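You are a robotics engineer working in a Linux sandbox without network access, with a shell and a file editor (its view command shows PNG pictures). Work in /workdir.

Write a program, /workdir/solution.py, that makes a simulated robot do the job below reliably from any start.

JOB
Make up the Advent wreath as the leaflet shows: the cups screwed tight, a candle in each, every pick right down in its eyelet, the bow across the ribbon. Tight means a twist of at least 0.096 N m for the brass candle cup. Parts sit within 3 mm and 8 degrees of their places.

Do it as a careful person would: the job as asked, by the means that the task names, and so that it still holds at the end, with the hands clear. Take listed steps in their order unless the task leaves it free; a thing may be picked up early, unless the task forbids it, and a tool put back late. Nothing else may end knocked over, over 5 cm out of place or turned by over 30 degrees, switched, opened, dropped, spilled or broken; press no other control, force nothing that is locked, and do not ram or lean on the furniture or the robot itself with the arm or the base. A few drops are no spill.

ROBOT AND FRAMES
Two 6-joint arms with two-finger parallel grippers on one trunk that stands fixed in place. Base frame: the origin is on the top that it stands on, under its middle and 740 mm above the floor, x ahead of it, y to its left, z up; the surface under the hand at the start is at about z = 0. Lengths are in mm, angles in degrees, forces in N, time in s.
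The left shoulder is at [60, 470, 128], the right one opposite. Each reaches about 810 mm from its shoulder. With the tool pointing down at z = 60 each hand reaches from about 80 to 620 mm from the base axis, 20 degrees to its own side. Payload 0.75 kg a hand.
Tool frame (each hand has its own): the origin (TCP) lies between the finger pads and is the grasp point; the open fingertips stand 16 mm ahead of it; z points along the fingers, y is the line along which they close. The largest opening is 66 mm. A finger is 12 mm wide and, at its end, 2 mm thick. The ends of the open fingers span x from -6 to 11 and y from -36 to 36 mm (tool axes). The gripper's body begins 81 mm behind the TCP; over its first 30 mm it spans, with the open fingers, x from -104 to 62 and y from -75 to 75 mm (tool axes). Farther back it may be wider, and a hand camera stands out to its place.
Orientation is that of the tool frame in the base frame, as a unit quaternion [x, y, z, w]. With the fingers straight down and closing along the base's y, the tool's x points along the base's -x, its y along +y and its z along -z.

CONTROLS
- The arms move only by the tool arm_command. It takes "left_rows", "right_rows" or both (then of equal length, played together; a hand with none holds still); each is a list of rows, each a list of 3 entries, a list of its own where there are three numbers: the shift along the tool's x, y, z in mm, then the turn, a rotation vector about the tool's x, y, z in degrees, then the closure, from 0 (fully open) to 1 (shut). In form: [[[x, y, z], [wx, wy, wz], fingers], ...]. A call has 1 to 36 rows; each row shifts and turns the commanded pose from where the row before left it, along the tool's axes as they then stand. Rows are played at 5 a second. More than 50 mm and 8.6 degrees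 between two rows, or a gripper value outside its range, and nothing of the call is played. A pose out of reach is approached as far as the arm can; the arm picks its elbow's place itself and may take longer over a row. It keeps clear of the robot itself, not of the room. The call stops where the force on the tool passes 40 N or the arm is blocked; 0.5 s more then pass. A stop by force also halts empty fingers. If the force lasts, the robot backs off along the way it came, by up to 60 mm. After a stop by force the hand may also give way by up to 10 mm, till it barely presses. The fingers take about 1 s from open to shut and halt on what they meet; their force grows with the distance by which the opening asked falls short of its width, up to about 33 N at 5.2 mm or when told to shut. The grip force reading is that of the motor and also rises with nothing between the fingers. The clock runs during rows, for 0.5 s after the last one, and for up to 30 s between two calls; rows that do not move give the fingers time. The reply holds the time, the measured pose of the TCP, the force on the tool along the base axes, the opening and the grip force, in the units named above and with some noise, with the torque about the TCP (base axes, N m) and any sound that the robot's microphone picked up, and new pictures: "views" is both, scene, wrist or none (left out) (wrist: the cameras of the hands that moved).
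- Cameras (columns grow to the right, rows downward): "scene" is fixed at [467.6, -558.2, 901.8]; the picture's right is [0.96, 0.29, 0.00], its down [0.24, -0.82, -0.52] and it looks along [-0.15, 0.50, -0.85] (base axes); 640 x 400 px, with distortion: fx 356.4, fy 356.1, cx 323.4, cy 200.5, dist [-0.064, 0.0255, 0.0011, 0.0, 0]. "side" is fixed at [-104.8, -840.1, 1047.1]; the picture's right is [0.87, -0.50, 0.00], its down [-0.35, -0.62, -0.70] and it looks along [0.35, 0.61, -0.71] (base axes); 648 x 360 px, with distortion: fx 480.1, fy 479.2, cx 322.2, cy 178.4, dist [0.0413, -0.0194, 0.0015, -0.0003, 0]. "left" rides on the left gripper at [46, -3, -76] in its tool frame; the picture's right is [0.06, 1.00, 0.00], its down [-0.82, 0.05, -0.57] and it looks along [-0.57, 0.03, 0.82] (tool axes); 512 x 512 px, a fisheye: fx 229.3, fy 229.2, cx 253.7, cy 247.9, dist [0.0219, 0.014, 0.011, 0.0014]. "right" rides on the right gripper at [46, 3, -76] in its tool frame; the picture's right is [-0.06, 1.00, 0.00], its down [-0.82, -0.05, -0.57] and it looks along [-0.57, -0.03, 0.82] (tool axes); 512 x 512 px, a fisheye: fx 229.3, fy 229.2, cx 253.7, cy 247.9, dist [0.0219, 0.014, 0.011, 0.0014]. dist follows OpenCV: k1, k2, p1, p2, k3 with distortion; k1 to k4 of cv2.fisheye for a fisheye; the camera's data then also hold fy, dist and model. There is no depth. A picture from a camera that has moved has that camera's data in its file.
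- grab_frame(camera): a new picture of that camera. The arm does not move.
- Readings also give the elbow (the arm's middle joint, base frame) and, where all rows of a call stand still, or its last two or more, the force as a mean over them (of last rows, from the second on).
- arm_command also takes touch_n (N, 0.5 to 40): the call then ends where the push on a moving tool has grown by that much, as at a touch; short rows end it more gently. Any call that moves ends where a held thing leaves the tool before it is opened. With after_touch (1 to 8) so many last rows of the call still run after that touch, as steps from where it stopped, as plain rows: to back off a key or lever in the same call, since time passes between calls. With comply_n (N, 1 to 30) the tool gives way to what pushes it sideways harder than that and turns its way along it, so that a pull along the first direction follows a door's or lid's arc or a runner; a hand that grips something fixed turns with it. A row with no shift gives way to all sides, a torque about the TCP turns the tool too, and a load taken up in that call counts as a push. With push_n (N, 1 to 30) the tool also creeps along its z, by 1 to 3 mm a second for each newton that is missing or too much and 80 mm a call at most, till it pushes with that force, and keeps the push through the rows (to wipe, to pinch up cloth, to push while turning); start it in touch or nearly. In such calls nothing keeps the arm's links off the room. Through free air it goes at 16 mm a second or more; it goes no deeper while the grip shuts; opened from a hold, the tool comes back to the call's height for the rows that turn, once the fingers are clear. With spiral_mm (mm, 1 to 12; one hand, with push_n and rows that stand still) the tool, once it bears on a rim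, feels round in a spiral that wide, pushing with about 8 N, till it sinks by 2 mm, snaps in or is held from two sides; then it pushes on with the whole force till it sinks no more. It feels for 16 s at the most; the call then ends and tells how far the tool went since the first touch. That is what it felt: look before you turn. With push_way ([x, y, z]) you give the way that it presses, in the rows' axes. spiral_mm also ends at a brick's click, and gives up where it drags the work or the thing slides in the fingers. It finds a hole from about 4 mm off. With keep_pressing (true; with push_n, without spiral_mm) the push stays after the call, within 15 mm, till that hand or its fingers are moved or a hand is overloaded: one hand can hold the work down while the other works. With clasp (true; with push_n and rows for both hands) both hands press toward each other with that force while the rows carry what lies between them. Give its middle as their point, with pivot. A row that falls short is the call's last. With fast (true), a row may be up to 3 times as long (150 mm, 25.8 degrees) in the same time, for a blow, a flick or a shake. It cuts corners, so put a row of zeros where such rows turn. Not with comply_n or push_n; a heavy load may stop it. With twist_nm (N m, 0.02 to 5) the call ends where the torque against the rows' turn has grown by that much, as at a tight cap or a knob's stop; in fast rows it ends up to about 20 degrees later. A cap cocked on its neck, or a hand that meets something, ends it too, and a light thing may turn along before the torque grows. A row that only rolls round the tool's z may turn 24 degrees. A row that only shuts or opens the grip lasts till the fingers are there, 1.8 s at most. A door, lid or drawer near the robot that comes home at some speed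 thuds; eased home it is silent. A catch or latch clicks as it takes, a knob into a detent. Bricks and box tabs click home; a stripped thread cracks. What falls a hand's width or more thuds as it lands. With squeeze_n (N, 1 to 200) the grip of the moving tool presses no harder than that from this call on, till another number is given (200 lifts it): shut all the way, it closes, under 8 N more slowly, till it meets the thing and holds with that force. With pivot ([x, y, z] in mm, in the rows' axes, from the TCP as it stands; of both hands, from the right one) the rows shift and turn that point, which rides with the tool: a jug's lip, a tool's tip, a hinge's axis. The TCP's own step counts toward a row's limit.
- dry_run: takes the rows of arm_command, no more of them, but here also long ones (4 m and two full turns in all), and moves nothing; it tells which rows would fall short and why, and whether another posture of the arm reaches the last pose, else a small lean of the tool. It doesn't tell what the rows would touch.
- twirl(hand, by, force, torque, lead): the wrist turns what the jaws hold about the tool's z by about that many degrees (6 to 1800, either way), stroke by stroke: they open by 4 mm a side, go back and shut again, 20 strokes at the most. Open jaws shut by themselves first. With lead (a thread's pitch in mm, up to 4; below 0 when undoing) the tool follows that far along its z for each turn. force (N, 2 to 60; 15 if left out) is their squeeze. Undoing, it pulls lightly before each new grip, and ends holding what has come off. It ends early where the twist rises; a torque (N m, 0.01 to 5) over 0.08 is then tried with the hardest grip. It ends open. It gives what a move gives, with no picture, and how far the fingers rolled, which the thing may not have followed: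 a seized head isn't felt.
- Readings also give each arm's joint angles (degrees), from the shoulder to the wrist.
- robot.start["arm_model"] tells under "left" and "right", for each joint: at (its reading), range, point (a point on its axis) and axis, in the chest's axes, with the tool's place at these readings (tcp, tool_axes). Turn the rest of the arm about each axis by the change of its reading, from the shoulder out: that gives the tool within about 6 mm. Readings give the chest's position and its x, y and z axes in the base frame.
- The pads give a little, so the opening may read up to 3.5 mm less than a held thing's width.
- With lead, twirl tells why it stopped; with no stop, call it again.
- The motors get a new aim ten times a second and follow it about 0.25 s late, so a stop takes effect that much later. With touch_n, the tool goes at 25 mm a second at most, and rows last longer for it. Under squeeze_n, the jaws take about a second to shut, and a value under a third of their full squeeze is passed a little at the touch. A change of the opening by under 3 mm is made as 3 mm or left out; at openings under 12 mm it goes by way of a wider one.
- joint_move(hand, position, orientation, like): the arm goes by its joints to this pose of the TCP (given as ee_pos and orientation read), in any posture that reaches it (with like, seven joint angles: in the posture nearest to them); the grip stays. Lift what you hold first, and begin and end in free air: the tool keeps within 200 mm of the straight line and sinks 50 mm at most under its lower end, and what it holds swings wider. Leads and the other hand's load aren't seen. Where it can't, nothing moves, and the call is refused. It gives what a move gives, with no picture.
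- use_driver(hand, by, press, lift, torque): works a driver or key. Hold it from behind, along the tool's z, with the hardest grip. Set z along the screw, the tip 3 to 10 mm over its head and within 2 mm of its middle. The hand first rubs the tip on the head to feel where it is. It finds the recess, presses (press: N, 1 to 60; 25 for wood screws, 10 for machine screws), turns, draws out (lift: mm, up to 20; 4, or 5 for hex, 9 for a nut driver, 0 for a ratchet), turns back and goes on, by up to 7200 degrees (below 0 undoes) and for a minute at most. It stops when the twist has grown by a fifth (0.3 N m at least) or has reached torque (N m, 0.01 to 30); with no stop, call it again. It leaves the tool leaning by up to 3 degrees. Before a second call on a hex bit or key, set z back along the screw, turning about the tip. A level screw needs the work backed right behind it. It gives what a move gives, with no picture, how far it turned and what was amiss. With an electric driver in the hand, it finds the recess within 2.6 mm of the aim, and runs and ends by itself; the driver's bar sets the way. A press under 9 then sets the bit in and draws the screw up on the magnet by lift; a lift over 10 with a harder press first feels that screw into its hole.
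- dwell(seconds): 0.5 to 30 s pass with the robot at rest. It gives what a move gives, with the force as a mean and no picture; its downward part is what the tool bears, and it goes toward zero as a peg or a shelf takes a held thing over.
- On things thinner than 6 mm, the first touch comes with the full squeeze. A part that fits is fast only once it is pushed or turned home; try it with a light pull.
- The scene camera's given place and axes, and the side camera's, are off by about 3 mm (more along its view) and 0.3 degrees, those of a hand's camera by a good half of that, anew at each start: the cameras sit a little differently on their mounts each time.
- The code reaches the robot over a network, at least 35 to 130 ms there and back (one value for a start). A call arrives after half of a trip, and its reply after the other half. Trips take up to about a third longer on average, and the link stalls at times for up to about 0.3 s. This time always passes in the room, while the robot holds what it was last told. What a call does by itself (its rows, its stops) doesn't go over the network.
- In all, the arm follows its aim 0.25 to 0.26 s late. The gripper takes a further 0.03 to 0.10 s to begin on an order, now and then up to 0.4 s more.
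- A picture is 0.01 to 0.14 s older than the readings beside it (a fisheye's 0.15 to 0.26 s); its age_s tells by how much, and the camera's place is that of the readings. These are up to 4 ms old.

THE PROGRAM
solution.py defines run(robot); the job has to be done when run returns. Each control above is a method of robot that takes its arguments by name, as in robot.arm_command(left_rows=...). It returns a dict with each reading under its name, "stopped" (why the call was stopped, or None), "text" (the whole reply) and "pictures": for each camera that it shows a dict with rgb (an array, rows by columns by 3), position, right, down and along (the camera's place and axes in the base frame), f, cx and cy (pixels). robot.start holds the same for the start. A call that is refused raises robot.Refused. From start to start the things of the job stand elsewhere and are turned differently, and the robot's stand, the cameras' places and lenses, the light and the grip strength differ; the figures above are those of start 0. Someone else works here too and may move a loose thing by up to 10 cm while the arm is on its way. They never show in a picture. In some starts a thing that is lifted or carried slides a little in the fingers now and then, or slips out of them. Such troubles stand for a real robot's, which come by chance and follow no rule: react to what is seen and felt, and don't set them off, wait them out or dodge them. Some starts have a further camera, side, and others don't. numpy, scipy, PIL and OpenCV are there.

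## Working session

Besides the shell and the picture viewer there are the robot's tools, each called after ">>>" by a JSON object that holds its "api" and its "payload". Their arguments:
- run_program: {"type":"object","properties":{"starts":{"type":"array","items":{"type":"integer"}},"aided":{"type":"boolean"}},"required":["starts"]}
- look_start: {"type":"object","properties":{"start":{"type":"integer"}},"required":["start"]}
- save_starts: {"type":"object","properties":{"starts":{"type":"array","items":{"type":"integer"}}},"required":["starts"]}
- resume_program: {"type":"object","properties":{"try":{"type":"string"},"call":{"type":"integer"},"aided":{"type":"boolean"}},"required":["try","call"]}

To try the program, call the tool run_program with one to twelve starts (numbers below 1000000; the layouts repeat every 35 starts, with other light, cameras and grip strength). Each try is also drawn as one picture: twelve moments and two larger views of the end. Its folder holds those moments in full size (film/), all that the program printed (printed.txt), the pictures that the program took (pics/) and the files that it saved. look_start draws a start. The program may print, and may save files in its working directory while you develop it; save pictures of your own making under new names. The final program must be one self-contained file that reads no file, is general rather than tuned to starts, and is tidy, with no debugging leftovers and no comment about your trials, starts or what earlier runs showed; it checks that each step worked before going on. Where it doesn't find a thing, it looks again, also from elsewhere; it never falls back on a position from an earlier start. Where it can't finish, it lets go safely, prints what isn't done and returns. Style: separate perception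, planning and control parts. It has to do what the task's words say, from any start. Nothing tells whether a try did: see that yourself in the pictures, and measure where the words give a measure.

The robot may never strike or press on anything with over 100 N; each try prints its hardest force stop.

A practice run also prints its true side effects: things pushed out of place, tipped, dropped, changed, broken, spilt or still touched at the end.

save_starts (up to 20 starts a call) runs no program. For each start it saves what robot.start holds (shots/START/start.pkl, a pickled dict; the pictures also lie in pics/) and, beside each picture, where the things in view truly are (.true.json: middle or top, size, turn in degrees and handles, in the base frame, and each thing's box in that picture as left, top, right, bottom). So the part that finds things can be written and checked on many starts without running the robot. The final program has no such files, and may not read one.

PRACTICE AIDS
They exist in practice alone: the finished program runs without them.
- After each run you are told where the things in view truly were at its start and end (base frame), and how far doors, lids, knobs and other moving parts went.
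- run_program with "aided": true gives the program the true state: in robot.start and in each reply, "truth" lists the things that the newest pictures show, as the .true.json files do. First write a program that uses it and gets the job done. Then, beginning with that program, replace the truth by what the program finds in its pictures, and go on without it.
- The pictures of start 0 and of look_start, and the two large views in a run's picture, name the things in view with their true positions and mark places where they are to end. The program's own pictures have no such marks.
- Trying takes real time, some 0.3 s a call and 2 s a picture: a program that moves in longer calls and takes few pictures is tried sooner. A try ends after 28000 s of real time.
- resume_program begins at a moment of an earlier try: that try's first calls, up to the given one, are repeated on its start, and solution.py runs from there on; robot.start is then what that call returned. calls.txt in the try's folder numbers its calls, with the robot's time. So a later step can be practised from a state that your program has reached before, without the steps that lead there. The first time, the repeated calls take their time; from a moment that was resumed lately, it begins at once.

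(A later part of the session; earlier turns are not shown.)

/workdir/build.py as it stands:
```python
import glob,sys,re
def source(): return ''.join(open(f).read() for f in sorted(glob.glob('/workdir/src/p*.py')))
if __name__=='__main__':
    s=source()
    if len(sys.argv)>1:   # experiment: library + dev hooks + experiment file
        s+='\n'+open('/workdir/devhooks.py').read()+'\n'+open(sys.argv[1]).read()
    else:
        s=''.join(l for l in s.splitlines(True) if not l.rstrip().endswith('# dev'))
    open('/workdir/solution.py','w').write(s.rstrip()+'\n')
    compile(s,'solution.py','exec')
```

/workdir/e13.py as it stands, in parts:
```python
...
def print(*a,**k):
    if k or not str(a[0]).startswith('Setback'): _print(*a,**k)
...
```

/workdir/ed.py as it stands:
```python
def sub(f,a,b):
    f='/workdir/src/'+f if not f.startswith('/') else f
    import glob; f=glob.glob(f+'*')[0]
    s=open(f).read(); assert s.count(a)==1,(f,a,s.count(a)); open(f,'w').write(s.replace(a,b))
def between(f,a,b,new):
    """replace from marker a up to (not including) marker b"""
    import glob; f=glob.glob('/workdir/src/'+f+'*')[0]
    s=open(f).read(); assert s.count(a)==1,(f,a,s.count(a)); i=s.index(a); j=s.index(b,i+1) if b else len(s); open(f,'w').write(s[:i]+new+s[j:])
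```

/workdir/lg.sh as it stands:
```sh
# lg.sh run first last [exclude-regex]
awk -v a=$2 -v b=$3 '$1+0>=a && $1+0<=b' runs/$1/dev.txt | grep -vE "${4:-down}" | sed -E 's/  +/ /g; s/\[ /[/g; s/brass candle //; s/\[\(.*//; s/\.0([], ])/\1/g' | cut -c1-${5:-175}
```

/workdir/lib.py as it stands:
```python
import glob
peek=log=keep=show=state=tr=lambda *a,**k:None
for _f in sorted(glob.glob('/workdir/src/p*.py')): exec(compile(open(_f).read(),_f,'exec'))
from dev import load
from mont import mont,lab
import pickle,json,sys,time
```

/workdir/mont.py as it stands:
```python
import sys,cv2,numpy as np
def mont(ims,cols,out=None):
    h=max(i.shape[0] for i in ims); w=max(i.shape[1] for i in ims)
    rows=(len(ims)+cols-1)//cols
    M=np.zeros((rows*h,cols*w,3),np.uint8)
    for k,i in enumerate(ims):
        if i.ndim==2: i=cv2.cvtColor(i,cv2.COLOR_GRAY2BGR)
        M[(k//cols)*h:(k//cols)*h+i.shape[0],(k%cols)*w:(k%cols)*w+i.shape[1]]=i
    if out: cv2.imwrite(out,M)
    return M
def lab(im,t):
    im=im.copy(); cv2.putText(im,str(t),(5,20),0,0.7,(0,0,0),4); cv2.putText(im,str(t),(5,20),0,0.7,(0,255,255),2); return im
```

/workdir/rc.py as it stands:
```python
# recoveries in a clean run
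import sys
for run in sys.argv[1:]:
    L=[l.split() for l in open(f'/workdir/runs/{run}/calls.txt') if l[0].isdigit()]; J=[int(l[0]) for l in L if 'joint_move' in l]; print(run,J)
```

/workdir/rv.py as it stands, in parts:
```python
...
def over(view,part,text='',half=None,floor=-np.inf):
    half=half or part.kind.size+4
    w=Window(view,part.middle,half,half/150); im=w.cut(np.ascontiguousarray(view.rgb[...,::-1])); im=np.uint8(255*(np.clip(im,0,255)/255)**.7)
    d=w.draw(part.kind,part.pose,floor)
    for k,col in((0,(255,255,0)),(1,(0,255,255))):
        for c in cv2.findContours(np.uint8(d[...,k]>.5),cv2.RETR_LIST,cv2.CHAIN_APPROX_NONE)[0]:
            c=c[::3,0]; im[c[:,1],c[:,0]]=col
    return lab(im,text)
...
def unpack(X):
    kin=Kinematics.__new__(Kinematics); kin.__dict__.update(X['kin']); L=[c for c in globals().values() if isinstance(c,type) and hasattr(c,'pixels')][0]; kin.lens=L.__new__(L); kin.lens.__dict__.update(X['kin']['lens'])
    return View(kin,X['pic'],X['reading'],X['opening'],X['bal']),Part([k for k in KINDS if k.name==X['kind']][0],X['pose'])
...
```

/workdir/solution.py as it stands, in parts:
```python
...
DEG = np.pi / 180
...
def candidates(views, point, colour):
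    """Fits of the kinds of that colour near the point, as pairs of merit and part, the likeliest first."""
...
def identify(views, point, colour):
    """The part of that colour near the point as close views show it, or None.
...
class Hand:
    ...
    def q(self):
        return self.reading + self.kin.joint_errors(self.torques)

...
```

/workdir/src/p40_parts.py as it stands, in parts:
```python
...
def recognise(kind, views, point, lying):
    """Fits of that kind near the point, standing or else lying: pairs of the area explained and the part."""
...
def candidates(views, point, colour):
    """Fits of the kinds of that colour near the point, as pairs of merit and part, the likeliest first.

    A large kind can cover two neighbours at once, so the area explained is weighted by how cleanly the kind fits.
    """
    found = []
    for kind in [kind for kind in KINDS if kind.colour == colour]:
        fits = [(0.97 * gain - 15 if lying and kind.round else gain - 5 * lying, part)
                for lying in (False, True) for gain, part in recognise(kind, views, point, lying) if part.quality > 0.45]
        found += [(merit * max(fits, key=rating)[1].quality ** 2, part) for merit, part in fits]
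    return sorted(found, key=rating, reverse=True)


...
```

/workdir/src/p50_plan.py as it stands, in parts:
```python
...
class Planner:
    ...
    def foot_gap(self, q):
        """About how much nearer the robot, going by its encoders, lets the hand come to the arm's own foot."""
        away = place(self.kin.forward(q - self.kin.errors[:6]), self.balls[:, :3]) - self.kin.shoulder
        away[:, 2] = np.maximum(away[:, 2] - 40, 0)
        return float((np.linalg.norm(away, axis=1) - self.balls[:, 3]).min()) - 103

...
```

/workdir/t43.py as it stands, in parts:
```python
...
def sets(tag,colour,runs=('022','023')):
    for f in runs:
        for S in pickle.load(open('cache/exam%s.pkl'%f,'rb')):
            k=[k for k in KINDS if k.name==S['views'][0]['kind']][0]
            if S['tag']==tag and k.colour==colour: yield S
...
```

>>> {"api": "run_program", "payload": {"starts": [164], "aided": true}}

```text
start 164: the program ran to its end; ended at 248 s after 107 calls; force stops 0; side effects: none; picture: runs/032_start164/film.png
truly, at the start (base frame, mm): fir ring middle [344.0, -10.0, 32.0], turned -91.0 degrees; advent candle middle [430.0, 169.0, 63.0], turned -91.0 degrees; advent candle middle [431.0, 229.0, 63.0], turned -91.0 degrees; advent candle middle [432.0, 289.0, 63.0], turned -91.0 degrees; advent candle middle [433.0, 349.0, 63.0], turned -91.0 degrees; red bauble pick middle [425.0, -208.0, 39.0], turned 32.0 degrees; pine cone pick middle [402.0, -281.0, 45.0], turned -91.0 degrees; gold bauble pick middle [383.0, -381.0, 39.0], turned -144.0 degrees; gold bauble pick middle [314.0, -199.0, 40.0], turned -91.0 degrees; red bauble pick middle [312.0, -279.0, 40.0], turned -91.0 degrees; pine cone pick middle [286.0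, -339.0, 43.0], turned 166.0 degrees; stiff bow pick middle [163.0, -239.0, 30.0], turned 142.0 degrees; brass candle cup middle [355.0, 182.0, 28.0], turned 144.0 degrees; brass candle cup middle [335.0, 325.0, 28.0], turned -87.0 degrees; brass candle cup middle [149.0, 212.0, 20.0], turned 63.0 degrees; brass candle cup middle [201.0, 305.0, 28.0], turned -102.0 degrees
truly, at the end (base frame, mm): fir ring middle [344.0, -10.0, 32.0], turned -91.0 degrees; advent candle middle [430.0, 169.0, 63.0], turned -91.0 degrees; advent candle middle [431.0, 229.0, 63.0], turned -91.0 degrees; advent candle middle [432.0, 289.0, 63.0], turned -91.0 degrees; advent candle middle [433.0, 349.0, 63.0], turned -91.0 degrees; red bauble pick middle [425.0, -208.0, 39.0], turned 32.0 degrees; pine cone pick middle [402.0, -281.0, 45.0], turned -91.0 degrees; gold bauble pick middle [383.0, -381.0, 39.0], turned -144.0 degrees; gold bauble pick middle [314.0, -199.0, 40.0], turned -91.0 degrees; red bauble pick middle [312.0, -279.0, 40.0], turned -91.0 degrees; pine cone pick middle [286.0, -339.0, 43.0], turned 166.0 degrees; stiff bow pick middle [163.0, -239.0, 30.0], turned 142.0 degrees; brass candle cup middle [355.0, 182.0, 28.0], turned 144.0 degrees; brass candle cup middle [335.0, 325.0, 28.0], turned -87.0 degrees; brass candle cup middle [149.0, 212.0, 20.0], turned 63.0 degrees; brass candle cup middle [201.0, 305.0, 28.0], turned -102.0 degrees
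```

```bash
cd /workdir && cp solution_v1.py solution.py; sh lg.sh $(ls runs | tail -1) 0 999 'down|survey' 200
```

```text
29 63 misfit 0.20036686623205174 14 [339.9 -6.2 3.1]
62 144 the right arm falls short of its aim [18.9 -16.7 153.1 -45.7 40.4 -99.6] [287.7 -486.7 38.3] 11.179522419852361
66 153 parked [290.3 -382.9 230.1]
69 161 the right arm falls short of its aim [31.9 -19.3 155. -54.9 49.1 -78.3] [282.1 -473.5 56. ] 13.324216074339063
73 170 parked [288.7 -380.3 230.7]
76 180 the right arm falls short of its aim [1.8 -19.1 153.4 21.1 62.2 168.4] [185.8 -393.8 41.5] -55.685654841657126
81 193 parked [290. -379.9 231.1]
83 200 the right arm falls short of its aim [-6.6 -20. 152. 15.2 55.3 103.1] [222.4 -438. 38.2] -17.460853038220236
87 211 parked [291.1 -379.4 230.1]
98 230 parked [290.4 -380.7 231. ]
98 230 6.067437399754957 [11.9 -8.9 147.9 -33. 41.1 -118.5] 23.835777343570527
106 243 at [-0.3 0.7 0.9]
```

```bash
cd /workdir && sed -i 's/self.balls\[:, 3\]).min()) - 103/self.balls[:, 3]).min()) - 108/' src/p50_plan.py && cat simall.sh; tail -22 sim.py | cut -c1-200; awk 'length>120 && !/# dev$/ {print FILENAME": "FNR}' src/*.py
```

```text
(timeout 570 python sim.py "range(0,18)" $1 > v/s1.txt 2>&1 &  timeout 570 python sim.py "range(18,35)" $1 > v/s2.txt 2>&1; wait); cat v/s1.txt v/s2.txt | cut -c1-230
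        Rm=turn(UP*yaw)@turn((X if abs(tilt-34)>3 else Y)*tilt*DEG); pose=frame(p+Rm[:,2]*(-k.tip[2]-HALF[k]),Rm); pose[2,3]+=g-place(pose,k.corners)[:,2].min(); c.loose.append(Part(k,pose))
    for h in c.hands: setq(h,h.rest_posture)
    return job
VERB=0
_route=Planner.route
def route(p,goal):
    try: return _route(p,goal)
    except Trouble:
        f=[x.name for x in traceback.extract_stack()[-4:-1]]
        S['notes'].append(f"{f} {p.hand.q/DEG} {p.hand.pose[:3,3]} {[round(p.clearance(q)) for q in [p.hand.q]+p._raised(p.hand.q)]} -> {goal/DEG} {p.kin.forward(goal)[:3,3]} {[round(p.clearance(q)) f
Planner.route=route
if __name__=='__main__':
    VERB='v' in sys.argv
    for s in eval(sys.argv[1]):
        S.update(t=0,notes=[],flips=0); t0=time.time(); job=world(s,'lying' in sys.argv); ok='ok'
        for k,seat in job.to_do:
            S['step']=k.name[:4]+str(seat)
            try: job.do_step(k,seat)
            except Trouble as e:
                ok='FAIL'
                for h in job.cell.hands: h.held=None; h.grip(66); setq(h,h.rest_posture)
        print(s,ok,'sim %.0f cpu %.0f flips %d'%(S['t'],time.time()-t0,S['flips']),*['\n    '+n for n in dict.fromkeys(S['notes'])],flush=True)
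src/p40_parts.py: 302
```

```bash
cd /workdir && cat > /tmp/e.py <<'EOF'
from ed import *
sub('p40','''        fits = [(0.97 * gain - 15 if lying and kind.round else gain - 5 * lying, part)
                for lying in (False, True) for gain, part in recognise(kind, views, point, lying) if part.quality > 0.45]
''','''        fits = [(0.97 * gain - 15 if lying and kind.round else gain - 5 * lying, part) for lying in (False, True)
                for gain, part in recognise(kind, views, point, lying) if part.quality > 0.45]
''')
EOF
PYTHONPATH=. python /tmp/e.py; cat v/s1.txt v/s2.txt | grep -c ok; cat v/s1.txt v/s2.txt | grep -vc "^[0-9]* ok"; sh simall.sh > /tmp/o.txt; grep -c " ok " /tmp/o.txt; grep -v " ok " /tmp/o.txt | head -20; awk '/ ok /{printf "%s:%s/%s ",$1,$4,$8}' /tmp/o.txt
```

```text
0
11
35
    gold8 grasp right cost 9.3 0 72
    bow4 grasp right cost 46.8 -20 -90 
    bow4 handover to left 1 -10 [290.   0. 130.] [ 55.  15. 101.  44.  34. 105.]
    bow4 grasp right cost 16.2 -20 -120 
    bow4 handover to left 1 0 [290.   0. 130.] [ 54.  26.  78.  30.  66. 104.]
    bow4 grasp right cost 12.0 1 -30
    pine9 grasp right cost 28.9 -31 -90 
    pine9 handover to left -3 25 [290.  -0. 130.] [ 55.  26.  76.  27.  68. 106.]
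    bow4 grasp right cost 15.6 -20 -120 
    bow4 handover to left 1 0 [290.  -0. 130.] [ 54.  26.  78.  30.  66. 104.]
    bow4 grasp right cost 15.5 -20 140 
    bow4 handover to left 1 0 [190.   0. 200.] [ 73.  14. 133.  -4. -71. -33.]
    pine9 grasp right cost 16.6 -31 105 
    pine9 handover to left -3 33 [290.  -0. 130.] [ 65.  13. 100.  -7.  29.  26.]
    bow4 grasp right cost 16.0 -20 160 
    bow4 handover to left 1 0 [190.  -0. 270.] [ 69.   9. 129. -13. -71. -27.]
    bow4 grasp right cost 15.8 -20 -120 
    bow4 handover to left 1 0 [290.   0. 200.] [56. 11. 90. 29. 48. 72.]
    cup2 screw left lean 0 span 70
0:1961/0 1:1928/0 2:1963/0 3:1906/0 4:1909/0 5:1993/0 6:1971/2 7:1960/0 8:1950/2 9:1961/2 10:1943/0 11:1941/0 12:1973/0 13:1933/0 14:1932/2 15:1928/0 16:1905/0 17:1911/0 18:1955/0 19:1884/0 20:1939/0 21:1914/0 22:1933/2 23:1965/2 24:1905/0 25:1949/0 26:1886/0 27:1961/0 28:1900/0 29:1910/0 30:1959/0 31:2020/0 32:1910/0 33:1894/0 34:1953/0 
```

```bash
cd /workdir && sh simall.sh lying > /tmp/o.txt; grep -c " ok " /tmp/o.txt; grep -vE " ok |grasp (left|right)|handover to|screw" /tmp/o.txt | cut -c1-200 | head -14; cat t43.py | cut -c1-220
```

```text
22
0 FAIL sim 2371 cpu 27 flips 2 
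    gold7 TROUBLE neither hand can get at the gold bauble 
    gold8 TROUBLE neither hand can get at the gold bauble 
    cand1 TROUBLE the seat for the candle is not to be seen
    bow4 TROUBLE the bow does not go into its seat 
    cup1 TROUBLE the seat for the cup is not to be seen
    cup1 TROUBLE the seat for the cup is not to be seen 
    cand0 TROUBLE the seat for the candle is not to be seen
    cand0 TROUBLE the seat for the candle is not to be seen
8 FAIL sim 2332 cpu 23 flips 4 
    bow4 TROUBLE the left arm cannot reach that far 
    bow4 TROUBLE no bow is to be seen 
    cand0 TROUBLE the seat for the candle is not to be seen
    cand0 TROUBLE the seat for the candle is not to be seen
# regression on examine triples: t43.py colour
from rv import *
HALF={CUP:16,CONE:31,GOLD_BAUBLE:25.5,RED_BAUBLE:25.5,BOW:18,CANDLE:50}
NM={'bra':CUP,'pin':CONE,'gol':GOLD_BAUBLE,'red':RED_BAUBLE,'sti':BOW,'adv':CANDLE}
def centre(p): return p.tip+p.pose[:3,2]*HALF[p.kind]
def truth(Xs,p):
    T=[t for X in Xs for t in X['truth'] if t['name'][:3] in NM]; return min(T,key=lambda t:norm(t['centre']-centre(p)),default=dict(name='brass none',centre=[0,0,0],tilt=0))
def sets(tag,colour,runs=('022','023')):
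    for f in runs:
        for S in pickle.load(open('cache/exam%s.pkl'%f,'rb')):
            k=[k for k in KINDS if k.name==S['views'][0]['kind']][0]
            if S['tag']==tag and k.colour==colour: yield S
if __name__=='__main__':
  colour=sys.argv[1]; E={}
  for S in sets('examine',colour,sys.argv[2].split(',')):
    vs,ps=zip(*[unpack(X) for X in S['views']]); p=ps[0]; t=truth(S['views'],p)
    f=identify(vs,p.middle+(2,-2,1),colour)
    if not f or f.kind is not NM[t['name'][:3]] or abs(f.tilt/DEG-t['tilt'])>7: print(S['run'],S['views'][0]['n'],t['name'],t['tilt'],'->',f and '%s T%.0f q%.2f %s'%(f.kind.name,f.tilt/DEG,f.quality,centre(f)-t['centre']
    else: E.setdefault(f.kind.name,[]).append(np.r_[centre(f)-t['centre'],f.quality*10])
  for k,e in E.items(): print(k,len(e),np.mean(e,0),np.std(e,0),np.min(e,0)[3])
```

```bash
cd /workdir && grep -cE "^[0-9]" /tmp/o.txt; grep FAIL /tmp/o.txt | awk '{printf "%s ",$1}'; echo; grep TROUBLE /tmp/o.txt | sed -E 's/^ +[a-z]+ ?[0-9]+ TROUBLE //; s/ +$//' | sort | uniq -c | sort -rn | head -12; cp /tmp/o.txt /tmp/new.txt; sed -i "s#glob.glob('/workdir/src/p\*.py')#glob.glob('/workdir/'+__import__('os').environ.get('SRC','src')+'/p*.py')#" lib.py; head -5 sim.py | cut -c1-150; SRC=src_v1 sh simall.sh lying > /tmp/o.txt; grep -cE "^[0-9]" /tmp/o.txt; grep FAIL /tmp/o.txt | awk '{printf "%s ",$1}'; echo;  grep TROUBLE /tmp/o.txt | sed -E 's/^ +[a-z]+ ?[0-9]+ TROUBLE //; s/ +$//' | sort | uniq -c | sort -rn | head -12
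```

```text
28
0 8 18 20 23 30 
     16 the seat for the candle is not to be seen
     10 neither hand can get at the candle
      4 the seat for the cup is not to be seen
      3 neither hand can get at the gold bauble
      1 the left arm cannot reach that far
      1 the bow does not go into its seat
      1 no bow is to be seen
# offline check of planning with ideal motion and perception: sim.py starts [lying]
import lib
from lib import *
import traceback
np.set_printoptions(precision=0,suppress=True,linewidth=200)
28
0 8 18 20 23 30 
     16 the seat for the candle is not to be seen
     10 neither hand can get at the candle
      4 the seat for the cup is not to be seen
      3 neither hand can get at the gold bauble
      1 the left arm cannot reach that far
      1 the bow does not go into its seat
      1 no bow is to be seen
```

```bash
cd /workdir && (timeout 570 python t43.py gold 022 > /tmp/g1.txt 2>&1 & timeout 570 python t43.py gold 023 > /tmp/g2.txt 2>&1; wait); cat /tmp/g1.txt /tmp/g2.txt | cut -c1-150 | head -20
```

```text
022_start2 387 brass candle cup 0 -> cup T140 q0.61 [1.4 2.5 1.9]
cup 63 [ 2.6 -1.3 -0.7  8.6] [4.4 2.3 1.8 0.6] 6.185726451305838
gold bauble 46 [ 0.6 -0.4 -0.4  8.5] [2.5 2.3 1.  0.2] 7.8494115016242185
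cup 12 [ 1.2  0.2 -1.7  8.9] [4.6 2.6 0.9 0.3] 8.23898592102886
gold bauble 1 [ 8.7  6.5 -3.1  8.8] [0. 0. 0. 0.] 8.768788434695393
```

```bash
cd /workdir && cat > t65.py <<'EOF'
from t43 import *
print(hasattr(Planner,'foot_gap'))
for S in sets('examine','gold',['022']):
    if S['run']=='022_start2' and S['views'][0]['n']==387:
        vs,ps=zip(*[unpack(X) for X in S['views']]); p=ps[0]
        for d in ((2,-2,1),(0,0,0),(-2,2,0)):
            f=identify(vs,p.middle+d,'gold'); print(f.kind.name,round(f.tilt/DEG),round(f.quality,2),round(f.on_edges,2),[(round(m),q.kind.name[:3],round(q.tilt/DEG),round(q.quality,2)) for m,q in candidates(vs,p.middle+d,'gold')][:7])
        mont([cv2.resize(over(v,f,''),(200,200)) for v in vs],3,'v/a.png')
EOF
SRC=src_v1 python t65.py; python t65.py; python build.py; cp -r src src_v2; cp solution.py solution_v2.py; grep -cE "# dev|log\(|pickle|open\(" solution.py; grep -nE "# dev|[^.]log\(|pickle|open\(" solution.py; python -m pyflakes solution.py 2>&1 | head -3
```

```text
False
cup 140 0.61 0.34 [(379, 'cup', 131, 0.61), (379, 'cup', 122, 0.58), (378, 'cup', 136, 0.61), (375, 'cup', 125, 0.58), (372, 'cup', 122, 0.58), (369, 'cup', 56, 0.6), (369, 'cup', 120, 0.58)]
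cup 140 0.61 0.33 [(374, 'cup', 134, 0.61), (373, 'cup', 125, 0.58), (371, 'cup', 122, 0.58), (366, 'cup', 58, 0.59), (364, 'cup', 124, 0.58), (359, 'cup', 121, 0.57), (358, 'cup', 143, 0.6)]
cup 30 0.61 0.35 [(359, 'cup', 130, 0.57), (356, 'cup', 125, 0.57), (354, 'cup', 140, 0.6), (350, 'cup', 140, 0.6), (343, 'cup', 73, 0.55), (334, 'cup', 38, 0.57), (329, 'cup', 62, 0.57)]
True
cup 140 0.61 0.34 [(140, 'cup', 131, 0.61), (139, 'cup', 122, 0.58), (139, 'cup', 136, 0.61), (138, 'cup', 125, 0.58), (137, 'cup', 122, 0.58), (136, 'cup', 56, 0.6), (136, 'cup', 120, 0.58)]
cup 140 0.61 0.33 [(139, 'cup', 134, 0.61), (138, 'cup', 125, 0.58), (138, 'cup', 122, 0.58), (136, 'cup', 58, 0.59), (135, 'cup', 124, 0.58), (133, 'cup', 121, 0.57), (133, 'cup', 143, 0.6)]
cup 30 0.61 0.35 [(115, 'cup', 130, 0.57), (114, 'cup', 125, 0.57), (114, 'cup', 140, 0.6), (112, 'cup', 140, 0.6), (110, 'cup', 73, 0.55), (107, 'cup', 38, 0.57), (106, 'cup', 62, 0.57)]
1
python3.13: No module named pyflakes
```

View /workdir/v/a.png

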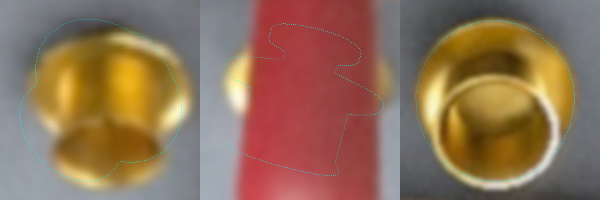

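>>> {"api": "run_program", "payload": {"starts": [176,181,186,190,194,195,199,205,206,209]}}

```text
start 176: the program ran to its end; ended at 2396 s after 1572 calls; force stops 0; side effects: none; picture: runs/033_start176/film.png
truly, at the start (base frame, mm): fir ring middle [359.0, -42.0, 32.0], turned 1.0 degrees; advent candle middle [455.0, 168.0, 63.0], turned -90.0 degrees; advent candle middle [454.0, 228.0, 63.0], turned -90.0 degrees; advent candle middle [454.0, 288.0, 63.0], turned -90.0 degrees; advent candle middle [453.0, 348.0, 63.0], turned -90.0 degrees; red bauble pick middle [437.0, -202.0, 40.0], turned -90.0 degrees; pine cone pick middle [438.0, -282.0, 45.0], turned -90.0 degrees; gold bauble pick middle [473.0, -365.0, 38.0], turned -100.0 degrees; gold bauble pick middle [347.0, -203.0, 40.0], turned -90.0 degrees; red bauble pick middle [348.0, -283.0, 40.0], turned -90.0 degrees; pine cone pick middle [349.0, -363.0, 45.0], turned -90.0 degrees; stiff bow pick middle [206.0, -284.0, 30.0], turned 68.0 degrees; brass candle cup middle [344.0, 205.0, 28.0], turned 148.0 degrees; brass candle cup middle [379.0, 327.0, 28.0], turned 170.0 degrees; brass candle cup middle [194.0, 210.0, 28.0], turned 54.0 degrees; brass candle cup middle [217.0, 317.0, 28.0], turned 124.0 degrees
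truly, at the end (base frame, mm): fir ring middle [357.0, -44.0, 32.0], turned 0.0 degrees; advent candle middle [424.0, -113.0, 107.0], turned 146.0 degrees; advent candle middle [423.0, 22.0, 107.0], turned -141.0 degrees; advent candle middle [289.0, 21.0, 107.0], turned -150.0 degrees; advent candle middle [290.0, -113.0, 107.0], turned -153.0 degrees; red bauble pick middle [449.0, -70.0, 52.0], turned -75.0 degrees; pine cone pick middle [448.0, -21.0, 57.0], turned -50.0 degrees; gold bauble pick middle [332.0, 46.0, 52.0], turned -60.0 degrees; gold bauble pick middle [381.0, 46.0, 52.0], turned -122.0 degrees; red bauble pick middle [265.0, -71.0, 52.0], turned -31.0 degrees; pine cone pick middle [265.0, -21.0, 57.0], turned -42.0 degrees; stiff bow pick middle [357.0, -141.0, 44.0], turned 0.0 degrees; brass candle cup middle [424.0, -113.0, 60.0], turned 171.0 degrees; brass candle cup middle [289.0, 21.0, 60.0], turned 146.0 degrees; brass candle cup middle [424.0, 21.0, 60.0], turned 58.0 degrees; brass candle cup middle [290.0, -113.0, 60.0], turned 22.0 degrees
Setback: the cup is not where it was.
The wreath is made up.

start 181: the program ran to its end; ended at 2508 s after 1546 calls; force stops 0; side effects: none; picture: runs/033_start181/film.png
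truly, at the start (base frame, mm): fir ring middle [382.0, -31.0, 32.0], turned -90.0 degrees; advent candle middle [466.0, 149.0, 63.0], turned -90.0 degrees; advent candle middle [467.0, 209.0, 63.0], turned -90.0 degrees; advent candle middle [467.0, 269.0, 63.0], turned -90.0 degrees; advent candle middle [468.0, 329.0, 63.0], turned -90.0 degrees; red bauble pick middle [444.0, -221.0, 40.0], turned -90.0 degrees; pine cone pick middle [474.0, -283.0, 43.0], turned 99.0 degrees; gold bauble pick middle [443.0, -381.0, 40.0], turned -90.0 degrees; gold bauble pick middle [354.0, -220.0, 40.0], turned -90.0 degrees; red bauble pick middle [353.0, -300.0, 40.0], turned -90.0 degrees; pine cone pick middle [386.0, -388.0, 43.0], turned 135.0 degrees; stiff bow pick middle [184.0, -263.0, 14.0], turned 91.0 degrees; brass candle cup middle [381.0, 158.0, 28.0], turned -87.0 degrees; brass candle cup middle [393.0, 298.0, 28.0], turned 128.0 degrees; brass candle cup middle [251.0, 202.0, 28.0], turned 57.0 degrees; brass candle cup middle [264.0, 322.0, 28.0], turned 133.0 degrees
truly, at the end (base frame, mm): fir ring middle [379.0, -31.0, 32.0], turned -90.0 degrees; advent candle middle [309.0, -98.0, 107.0], turned -140.0 degrees; advent candle middle [444.0, -98.0, 107.0], turned 150.0 degrees; advent candle middle [444.0, 36.0, 107.0], turned -126.0 degrees; advent candle middle [309.0, 36.0, 107.0], turned -131.0 degrees; red bauble pick middle [352.0, -123.0, 52.0], turned -63.0 degrees; pine cone pick middle [401.0, -123.0, 57.0], turned 123.0 degrees; gold bauble pick middle [468.0, -7.0, 52.0], turned -29.0 degrees; gold bauble pick middle [468.0, -55.0, 52.0], turned -78.0 degrees; red bauble pick middle [352.0, 61.0, 52.0], turned -106.0 degrees; pine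 cone pick middle [401.0, 61.0, 57.0], turned -175.0 degrees; stiff bow pick middle [282.0, -31.0, 44.0], turned 91.0 degrees; brass candle cup middle [309.0, -98.0, 60.0], turned -118.0 degrees; brass candle cup middle [444.0, 36.0, 60.0], turned 109.0 degrees; brass candle cup middle [444.0, -98.0, 60.0], turned 11.0 degrees; brass candle cup middle [309.0, 36.0, 60.0], turned 87.0 degrees
Setback: the bow is not between the fingers.
Setback: the right hand meets something on its way.
Setback: the right hand meets something on its way.
The wreath is made up.

start 186: the program ran to its end; ended at 2391 s after 1462 calls; force stops 0; side effects: none; picture: runs/033_start186/film.png
truly, at the start (base frame, mm): fir ring middle [388.0, -43.0, 32.0], turned -88.0 degrees; advent candle middle [465.0, 140.0, 63.0], turned -88.0 degrees; advent candle middle [463.0, 200.0, 63.0], turned -88.0 degrees; advent candle middle [461.0, 260.0, 63.0], turned -88.0 degrees; advent candle middle [460.0, 320.0, 63.0], turned -88.0 degrees; red bauble pick middle [457.0, -231.0, 40.0], turned -88.0 degrees; pine cone pick middle [460.0, -311.0, 45.0], turned -88.0 degrees; gold bauble pick middle [483.0, -367.0, 39.0], turned 33.0 degrees; gold bauble pick middle [367.0, -234.0, 40.0], turned -88.0 degrees; red bauble pick middle [370.0, -314.0, 40.0], turned -88.0 degrees; pine cone pick middle [373.0, -393.0, 45.0], turned -88.0 degrees; stiff bow pick middle [274.0, -297.0, 32.0], turned -38.0 degrees; brass candle cup middle [308.0, 126.0, 28.0], turned 161.0 degrees; brass candle cup middle [310.0, 280.0, 28.0], turned 46.0 degrees; brass candle cup middle [241.0, 212.0, 28.0], turned 14.0 degrees; brass candle cup middle [267.0, 369.0, 17.0], turned 34.0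 degrees
truly, at the end (base frame, mm): fir ring middle [391.0, -40.0, 32.0], turned -86.0 degrees; advent candle middle [327.0, -112.0, 107.0], turned -144.0 degrees; advent candle middle [460.0, -103.0, 107.0], turned 146.0 degrees; advent candle middle [451.0, 32.0, 107.0], turned -126.0 degrees; advent candle middle [317.0, 22.0, 107.0], turned -132.0 degrees; red bauble pick middle [371.0, -133.0, 52.0], turned -137.0 degrees; pine cone pick middle [420.0, -130.0, 57.0], turned -69.0 degrees; gold bauble pick middle [479.0, -9.0, 52.0], turned -65.0 degrees; gold bauble pick middle [482.0, -58.0, 52.0], turned -58.0 degrees; red bauble pick middle [358.0, 50.0, 52.0], turned -55.0 degrees; pine cone pick middle [407.0, 53.0, 57.0], turned -78.0 degrees; stiff bow pick middle [294.0, -47.0, 44.0], turned 94.0 degrees; brass candle cup middle [327.0, -112.0, 60.0], turned 140.0 degrees; brass candle cup middle [451.0, 32.0, 60.0], turned 87.0 degrees; brass candle cup middle [461.0, -102.0, 60.0], turned -25.0 degrees; brass candle cup middle [317.0, 22.0, 60.0], turned 22.0 degrees
Setback: the cup is not where it was.
The wreath is made up.

start 190: the program ran to its end; ended at 2256 s after 1399 calls; force stops 0; side effects: none; picture: runs/033_start190/film.png
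truly, at the start (base frame, mm): fir ring middle [290.0, 33.0, 32.0], turned 0.0 degrees; advent candle middle [426.0, 205.0, 63.0], turned -86.0 degrees; advent candle middle [422.0, 265.0, 63.0], turned -86.0 degrees; advent candle middle [418.0, 325.0, 63.0], turned -86.0 degrees; advent candle middle [414.0, 385.0, 63.0], turned -86.0 degrees; red bauble pick middle [432.0, -165.0, 40.0], turned -86.0 degrees; pine cone pick middle [468.0, -239.0, 43.0], turned 59.0 degrees; gold bauble pick middle [420.0, -323.0, 38.0], turned -75.0 degrees; gold bauble pick middle [342.0, -172.0, 40.0], turned -86.0 degrees; red bauble pick middle [348.0, -252.0, 40.0], turned -86.0 degrees; pine cone pick middle [354.0, -331.0, 45.0], turned -86.0 degrees; stiff bow pick middle [170.0, -263.0, 18.0], turned -113.0 degrees; brass candle cup middle [330.0, 218.0, 28.0], turned -86.0 degrees; brass candle cup middle [346.0, 335.0, 28.0], turned -121.0 degrees; brass candle cup middle [182.0, 249.0, 28.0], turned 163.0 degrees; brass candle cup middle [212.0, 379.0, 28.0], turned 64.0 degrees
truly, at the end (base frame, mm): fir ring middle [285.0, 40.0, 32.0], turned -1.0 degrees; advent candle middle [350.0, -31.0, 107.0], turned 177.0 degrees; advent candle middle [353.0, 103.0, 107.0], turned -106.0 degrees; advent candle middle [219.0, 106.0, 107.0], turned -146.0 degrees; advent candle middle [216.0, -28.0, 107.0], turned -159.0 degrees; red bauble pick middle [376.0, 11.0, 52.0], turned -72.0 degrees; pine cone pick middle [377.0, 60.0, 57.0], turned 123.0 degrees; gold bauble pick middle [262.0, 130.0, 52.0], turned -45.0 degrees; gold bauble pick middle [311.0, 129.0, 52.0], turned -78.0 degrees; red bauble pick middle [193.0, 15.0, 52.0], turned -28.0 degrees; pine cone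 pick middle [193.0, 64.0, 57.0], turned -56.0 degrees; stiff bow pick middle [283.0, -58.0, 44.0], turned 179.0 degrees; brass candle cup middle [353.0, 103.0, 60.0], turned -91.0 degrees; brass candle cup middle [219.0, 106.0, 60.0], turned -146.0 degrees; brass candle cup middle [351.0, -31.0, 60.0], turned 162.0 degrees; brass candle cup middle [216.0, -28.0, 60.0], turned -106.0 degrees
The wreath is made up.

start 194: the program ran to its end; ended at 2754 s after 1674 calls; force stops 0; side effects: none; picture: runs/033_start194/film.png
truly, at the start (base frame, mm): fir ring middle [364.0, 20.0, 32.0], turned -90.0 degrees; advent candle middle [445.0, 201.0, 63.0], turned -90.0 degrees; advent candle middle [445.0, 261.0, 63.0], turned -90.0 degrees; advent candle middle [444.0, 321.0, 63.0], turned -90.0 degrees; advent candle middle [444.0, 381.0, 63.0], turned -90.0 degrees; red bauble pick middle [460.0, -178.0, 38.0], turned -64.0 degrees; pine cone pick middle [429.0, -249.0, 45.0], turned -90.0 degrees; gold bauble pick middle [429.0, -329.0, 40.0], turned -90.0 degrees; gold bauble pick middle [338.0, -170.0, 40.0], turned -90.0 degrees; red bauble pick middle [339.0, -250.0, 40.0], turned -90.0 degrees; pine cone pick middle [319.0, -305.0, 44.0], turned 54.0 degrees; stiff bow pick middle [263.0, -232.0, 32.0], turned 175.0 degrees; brass candle cup middle [298.0, 195.0, 28.0], turned -120.0 degrees; brass candle cup middle [386.0, 276.0, 28.0], turned -39.0 degrees; brass candle cup middle [202.0, 241.0, 28.0], turned -17.0 degrees; brass candle cup middle [212.0, 320.0, 28.0], turned 112.0 degrees
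truly, at the end (base frame, mm): fir ring middle [368.0, 14.0, 32.0], turned -97.0 degrees; advent candle middle [290.0, -44.0, 107.0], turned -129.0 degrees; advent candle middle [424.0, -60.0, 107.0], turned -141.0 degrees; advent candle middle [440.0, 73.0, 107.0], turned -126.0 degrees; advent candle middle [307.0, 89.0, 107.0], turned -125.0 degrees; red bauble pick middle [330.0, -73.0, 52.0], turned -35.0 degrees; pine cone pick middle [379.0, -79.0, 57.0], turned -70.0 degrees; gold bauble pick middle [460.0, 28.0, 52.0], turned -45.0 degrees; gold bauble pick middle [454.0, -21.0, 52.0], turned -91.0 degrees; red bauble pick middle [352.0, 109.0, 52.0], turned -92.0 degrees; pine cone pick middle [401.0, 103.0, 57.0], turned 166.0 degrees; stiff bow pick middle [271.0, 26.0, 44.0], turned -97.0 degrees; brass candle cup middle [291.0, -44.0, 60.0], turned 138.0 degrees; brass candle cup middle [424.0, -60.0, 60.0], turned -90.0 degrees; brass candle cup middle [440.0, 73.0, 60.0], turned 10.0 degrees; brass candle cup middle [307.0, 90.0, 60.0], turned 100.0 degrees
Setback: the left arm refuses to move: it found no way there; nothing moved.
The wreath is made up.

start 195: the program ran to its end; ended at 2157 s after 1400 calls; force stops 0; side effects: none; picture: runs/033_start195/film.png
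truly, at the start (base frame, mm): fir ring middle [385.0, -63.0, 32.0], turned -89.0 degrees; advent candle middle [464.0, 118.0, 63.0], turned -89.0 degrees; advent candle middle [463.0, 178.0, 63.0], turned -89.0 degrees; advent candle middle [461.0, 238.0, 63.0], turned -89.0 degrees; advent candle middle [460.0, 298.0, 63.0], turned -89.0 degrees; red bauble pick middle [451.0, -252.0, 40.0], turned -89.0 degrees; pine cone pick middle [453.0, -332.0, 45.0], turned -89.0 degrees; gold bauble pick middle [454.0, -412.0, 40.0], turned -89.0 degrees; gold bauble pick middle [361.0, -254.0, 40.0], turned -89.0 degrees; red bauble pick middle [363.0, -334.0, 40.0], turned -89.0 degrees; pine cone pick middle [364.0, -414.0, 45.0], turned -89.0 degrees; stiff bow pick middle [191.0, -354.0, 18.0], turned -171.0 degrees; brass candle cup middle [355.0, 115.0, 28.0], turned 9.0 degrees; brass candle cup middle [407.0, 272.0, 28.0], turned 45.0 degrees; brass candle cup middle [300.0, 178.0, 28.0], turned 176.0 degrees; brass candle cup middle [224.0, 308.0, 28.0], turned 2.0 degrees
truly, at the end (base frame, mm): fir ring middle [378.0, -81.0, 32.0], turned -93.0 degrees; advent candle middle [306.0, -144.0, 107.0], turned 169.0 degrees; advent candle middle [440.0, -151.0, 107.0], turned 141.0 degrees; advent candle middle [446.0, -16.0, 107.0], turned -127.0 degrees; advent candle middle [312.0, -10.0, 107.0], turned -134.0 degrees; red bauble pick middle [347.0, -171.0, 52.0], turned -137.0 degrees; pine cone pick middle [397.0, -173.0, 57.0], turned -59.0 degrees; gold bauble pick middle [469.0, -60.0, 52.0], turned -14.0 degrees; gold bauble pick middle [467.0, -109.0, 52.0], turned -92.0 degrees; red bauble pick middle [356.0, 12.0, 52.0], turned -74.0 degrees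; pine cone pick middle [405.0, 10.0, 57.0], turned -53.0 degrees; stiff bow pick middle [281.0, -76.0, 44.0], turned -92.0 degrees; brass candle cup middle [306.0, -144.0, 60.0], turned 4.0 degrees; brass candle cup middle [446.0, -17.0, 60.0], turned 21.0 degrees; brass candle cup middle [440.0, -151.0, 60.0], turned 121.0 degrees; brass candle cup middle [312.0, -10.0, 60.0], turned -24.0 degrees
The wreath is made up.

start 199: the program ran to its end; ended at 2358 s after 1392 calls; force stops 0; side effects: none; picture: runs/033_start199/film.png
truly, at the start (base frame, mm): fir ring middle [344.0, -10.0, 32.0], turned -91.0 degrees; advent candle middle [430.0, 169.0, 63.0], turned -91.0 degrees; advent candle middle [431.0, 229.0, 63.0], turned -91.0 degrees; advent candle middle [432.0, 289.0, 63.0], turned -91.0 degrees; advent candle middle [433.0, 349.0, 63.0], turned -91.0 degrees; red bauble pick middle [425.0, -208.0, 39.0], turned 32.0 degrees; pine cone pick middle [402.0, -281.0, 45.0], turned -91.0 degrees; gold bauble pick middle [383.0, -380.0, 39.0], turned -144.0 degrees; gold bauble pick middle [314.0, -199.0, 40.0], turned -91.0 degrees; red bauble pick middle [312.0, -279.0, 40.0], turned -91.0 degrees; pine cone pick middle [286.0, -339.0, 43.0], turned 166.0 degrees; stiff bow pick middle [163.0, -239.0, 30.0], turned 142.0 degrees; brass candle cup middle [355.0, 182.0, 28.0], turned 144.0 degrees; brass candle cup middle [335.0, 325.0, 28.0], turned -87.0 degrees; brass candle cup middle [149.0, 212.0, 20.0], turned 63.0 degrees; brass candle cup middle [201.0, 305.0, 28.0], turned -102.0 degrees
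truly, at the end (base frame, mm): fir ring middle [340.0, -12.0, 32.0], turned -92.0 degrees; advent candle middle [269.0, -77.0, 107.0], turned -152.0 degrees; advent candle middle [403.0, -81.0, 107.0], turned -152.0 degrees; advent candle middle [407.0, 54.0, 107.0], turned -111.0 degrees; advent candle middle [273.0, 58.0, 107.0], turned -119.0 degrees; red bauble pick middle [311.0, -103.0, 52.0], turned 116.0 degrees; pine cone pick middle [360.0, -104.0, 57.0], turned -84.0 degrees; gold bauble pick middle [431.0, 10.0, 52.0], turned 40.0 degrees; gold bauble pick middle [429.0, -39.0, 52.0], turned -78.0 degrees; red bauble pick middle [317.0, 81.0, 52.0], turned -51.0 degrees; pine cone pick middle [365.0, 79.0, 57.0], turned -172.0 degrees; stiff bow pick middle [243.0, -8.0, 44.0], turned 87.0 degrees; brass candle cup middle [269.0, -77.0, 60.0], turned 111.0 degrees; brass candle cup middle [407.0, 53.0, 60.0], turned -104.0 degrees; brass candle cup middle [403.0, -81.0, 60.0], turned 121.0 degrees; brass candle cup middle [273.0, 58.0, 60.0], turned -159.0 degrees
The wreath is made up.

start 205: the program ran to its end; ended at 2934 s after 1955 calls; force stops 0; side effects: none; picture: runs/033_start205/film.png
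truly, at the start (base frame, mm): fir ring middle [370.0, -59.0, 32.0], turned -89.0 degrees; advent candle middle [450.0, 122.0, 63.0], turned -89.0 degrees; advent candle middle [449.0, 182.0, 63.0], turned -89.0 degrees; advent candle middle [448.0, 242.0, 63.0], turned -89.0 degrees; advent candle middle [447.0, 302.0, 63.0], turned -89.0 degrees; red bauble pick middle [436.0, -248.0, 40.0], turned -89.0 degrees; pine cone pick middle [437.0, -328.0, 45.0], turned -89.0 degrees; gold bauble pick middle [437.0, -433.0, 38.0], turned -57.0 degrees; gold bauble pick middle [301.0, -236.0, 38.0], turned 118.0 degrees; red bauble pick middle [347.0, -329.0, 40.0], turned -89.0 degrees; pine cone pick middle [348.0, -409.0, 45.0], turned -89.0 degrees; stiff bow pick middle [166.0, -343.0, 18.0], turned -161.0 degrees; brass candle cup middle [354.0, 141.0, 28.0], turned -89.0 degrees; brass candle cup middle [380.0, 216.0, 28.0], turned -155.0 degrees; brass candle cup middle [198.0, 170.0, 28.0], turned -113.0 degrees; brass candle cup middle [254.0, 311.0, 28.0], turned 56.0 degrees
truly, at the end (base frame, mm): fir ring middle [360.0, -56.0, 32.0], turned -90.0 degrees; advent candle middle [291.0, -123.0, 107.0], turned -154.0 degrees; advent candle middle [426.0, -123.0, 107.0], turned 142.0 degrees; advent candle middle [425.0, 11.0, 107.0], turned -138.0 degrees; advent candle middle [291.0, 11.0, 107.0], turned -127.0 degrees; red bauble pick middle [334.0, -148.0, 52.0], turned -59.0 degrees; pine cone pick middle [383.0, -148.0, 57.0], turned -61.0 degrees; gold bauble pick middle [450.0, -31.0, 52.0], turned -13.0 degrees; gold bauble pick middle [450.0, -80.0, 52.0], turned 137.0 degrees; red bauble pick middle [334.0, 36.0, 52.0], turned -106.0 degrees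; pine cone pick middle [383.0, 36.0, 57.0], turned -88.0 degrees; stiff bow pick middle [263.0, -56.0, 44.0], turned -91.0 degrees; brass candle cup middle [291.0, -123.0, 60.0], turned -140.0 degrees; brass candle cup middle [426.0, -123.0, 60.0], turned 140.0 degrees; brass candle cup middle [425.0, 11.0, 60.0], turned -143.0 degrees; brass candle cup middle [291.0, 11.0, 60.0], turned 14.0 degrees
Setback: the bow does not go into its seat.
The wreath is made up.

start 206: the program ran to its end; ended at 2325 s after 1412 calls; force stops 0; side effects: none; picture: runs/033_start206/film.png
truly, at the start (base frame, mm): fir ring middle [377.0, -19.0, 32.0], turned -91.0 degrees; advent candle middle [464.0, 159.0, 63.0], turned -91.0 degrees; advent candle middle [465.0, 219.0, 63.0], turned -91.0 degrees; advent candle middle [466.0, 279.0, 63.0], turned -91.0 degrees; advent candle middle [467.0, 339.0, 63.0], turned -91.0 degrees; red bauble pick middle [436.0, -210.0, 40.0], turned -91.0 degrees; pine cone pick middle [434.0, -290.0, 45.0], turned -91.0 degrees; gold bauble pick middle [454.0, -398.0, 38.0], turned 177.0 degrees; gold bauble pick middle [318.0, -189.0, 38.0], turned -131.0 degrees; red bauble pick middle [344.0, -288.0, 40.0], turned -91.0 degrees; pine cone pick middle [342.0, -368.0, 45.0], turned -91.0 degrees; stiff bow pick middle [196.0, -242.0, 30.0], turned -31.0 degrees; brass candle cup middle [332.0, 167.0, 28.0], turned 88.0 degrees; brass candle cup middle [340.0, 283.0, 28.0], turned -32.0 degrees; brass candle cup middle [257.0, 183.0, 28.0], turned 48.0 degrees; brass candle cup middle [208.0, 348.0, 28.0], turned 15.0 degrees
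truly, at the end (base frame, mm): fir ring middle [370.0, -17.0, 32.0], turned -92.0 degrees; advent candle middle [298.0, -82.0, 107.0], turned -151.0 degrees; advent candle middle [433.0, -86.0, 107.0], turned 133.0 degrees; advent candle middle [437.0, 48.0, 107.0], turned -129.0 degrees; advent candle middle [302.0, 52.0, 107.0], turned -138.0 degrees; red bauble pick middle [341.0, -108.0, 52.0], turned -80.0 degrees; pine cone pick middle [390.0, -110.0, 57.0], turned -71.0 degrees; gold bauble pick middle [460.0, 5.0, 52.0], turned -101.0 degrees; gold bauble pick middle [459.0, -45.0, 52.0], turned -129.0 degrees; red bauble pick middle [346.0, 75.0, 52.0], turned -48.0 degrees; pine cone pick middle [395.0, 74.0, 57.0], turned -68.0 degrees; stiff bow pick middle [273.0, -15.0, 44.0], turned 89.0 degrees; brass candle cup middle [299.0, -83.0, 60.0], turned 51.0 degrees; brass candle cup middle [437.0, 48.0, 60.0], turned -55.0 degrees; brass candle cup middle [433.0, -86.0, 60.0], turned -14.0 degrees; brass candle cup middle [302.0, 52.0, 60.0], turned -11.0 degrees
The wreath is made up.

start 209: the program ran to its end; ended at 2310 s after 1429 calls; force stops 0; side effects: none; picture: runs/033_start209/film.png
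truly, at the start (base frame, mm): fir ring middle [369.0, -59.0, 32.0], turned -93.0 degrees; advent candle middle [462.0, 116.0, 63.0], turned -93.0 degrees; advent candle middle [465.0, 176.0, 63.0], turned -93.0 degrees; advent candle middle [469.0, 236.0, 63.0], turned -93.0 degrees; advent candle middle [472.0, 296.0, 63.0], turned -93.0 degrees; red bauble pick middle [445.0, -276.0, 38.0], turned 114.0 degrees; pine cone pick middle [417.0, -332.0, 45.0], turned -93.0 degrees; gold bauble pick middle [413.0, -412.0, 40.0], turned -93.0 degrees; gold bauble pick middle [332.0, -247.0, 40.0], turned -93.0 degrees; red bauble pick middle [327.0, -327.0, 40.0], turned -93.0 degrees; pine cone pick middle [358.0, -384.0, 43.0], turned -153.0 degrees; stiff bow pick middle [238.0, -323.0, 32.0], turned 178.0 degrees; brass candle cup middle [400.0, 129.0, 28.0], turned -69.0 degrees; brass candle cup middle [355.0, 208.0, 28.0], turned -14.0 degrees; brass candle cup middle [255.0, 174.0, 28.0], turned -147.0 degrees; brass candle cup middle [209.0, 281.0, 28.0], turned -137.0 degrees
truly, at the end (base frame, mm): fir ring middle [367.0, -52.0, 32.0], turned -95.0 degrees; advent candle middle [292.0, -113.0, 107.0], turned -152.0 degrees; advent candle middle [426.0, -124.0, 107.0], turned 135.0 degrees; advent candle middle [437.0, 10.0, 107.0], turned -140.0 degrees; advent candle middle [303.0, 21.0, 107.0], turned -130.0 degrees; red bauble pick middle [332.0, -141.0, 52.0], turned 127.0 degrees; pine cone pick middle [381.0, -145.0, 57.0], turned -78.0 degrees; gold bauble pick middle [458.0, -35.0, 52.0], turned -19.0 degrees; gold bauble pick middle [454.0, -84.0, 52.0], turned -79.0 degrees; red bauble pick middle [348.0, 42.0, 52.0], turned -108.0 degrees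; pine cone pick middle [397.0, 38.0, 57.0], turned -174.0 degrees; stiff bow pick middle [270.0, -44.0, 44.0], turned 85.0 degrees; brass candle cup middle [292.0, -113.0, 60.0], turned -117.0 degrees; brass candle cup middle [437.0, 10.0, 60.0], turned -44.0 degrees; brass candle cup middle [426.0, -124.0, 60.0], turned 172.0 degrees; brass candle cup middle [303.0, 21.0, 60.0], turned -138.0 degrees
The wreath is made up.
```

```bash
cd /workdir; cmp solution.py solution_v2.py && echo same; python rc.py 033_start181 033_start205 033_start194 033_start176 033_start186; python -c "
import cv2
im=cv2.imread('runs/033_start205/film.png'); print(im.shape); h=im.shape[0]; im=im[int(h*.58):]; cv2.imwrite('v/b.png',im)"
```

```text
same
033_start181 [1, 2, 1138, 1142, 1194, 1198, 1251, 1255, 1540, 1544]
033_start205 [1, 2, 1679, 1683, 1949, 1953]
033_start194 [1, 2, 994, 998, 1667, 1671]
033_start176 [1, 2, 476, 481, 1566, 1570]
033_start186 [1, 2, 622, 627, 1456, 1460]
(1000, 1280, 3)
```

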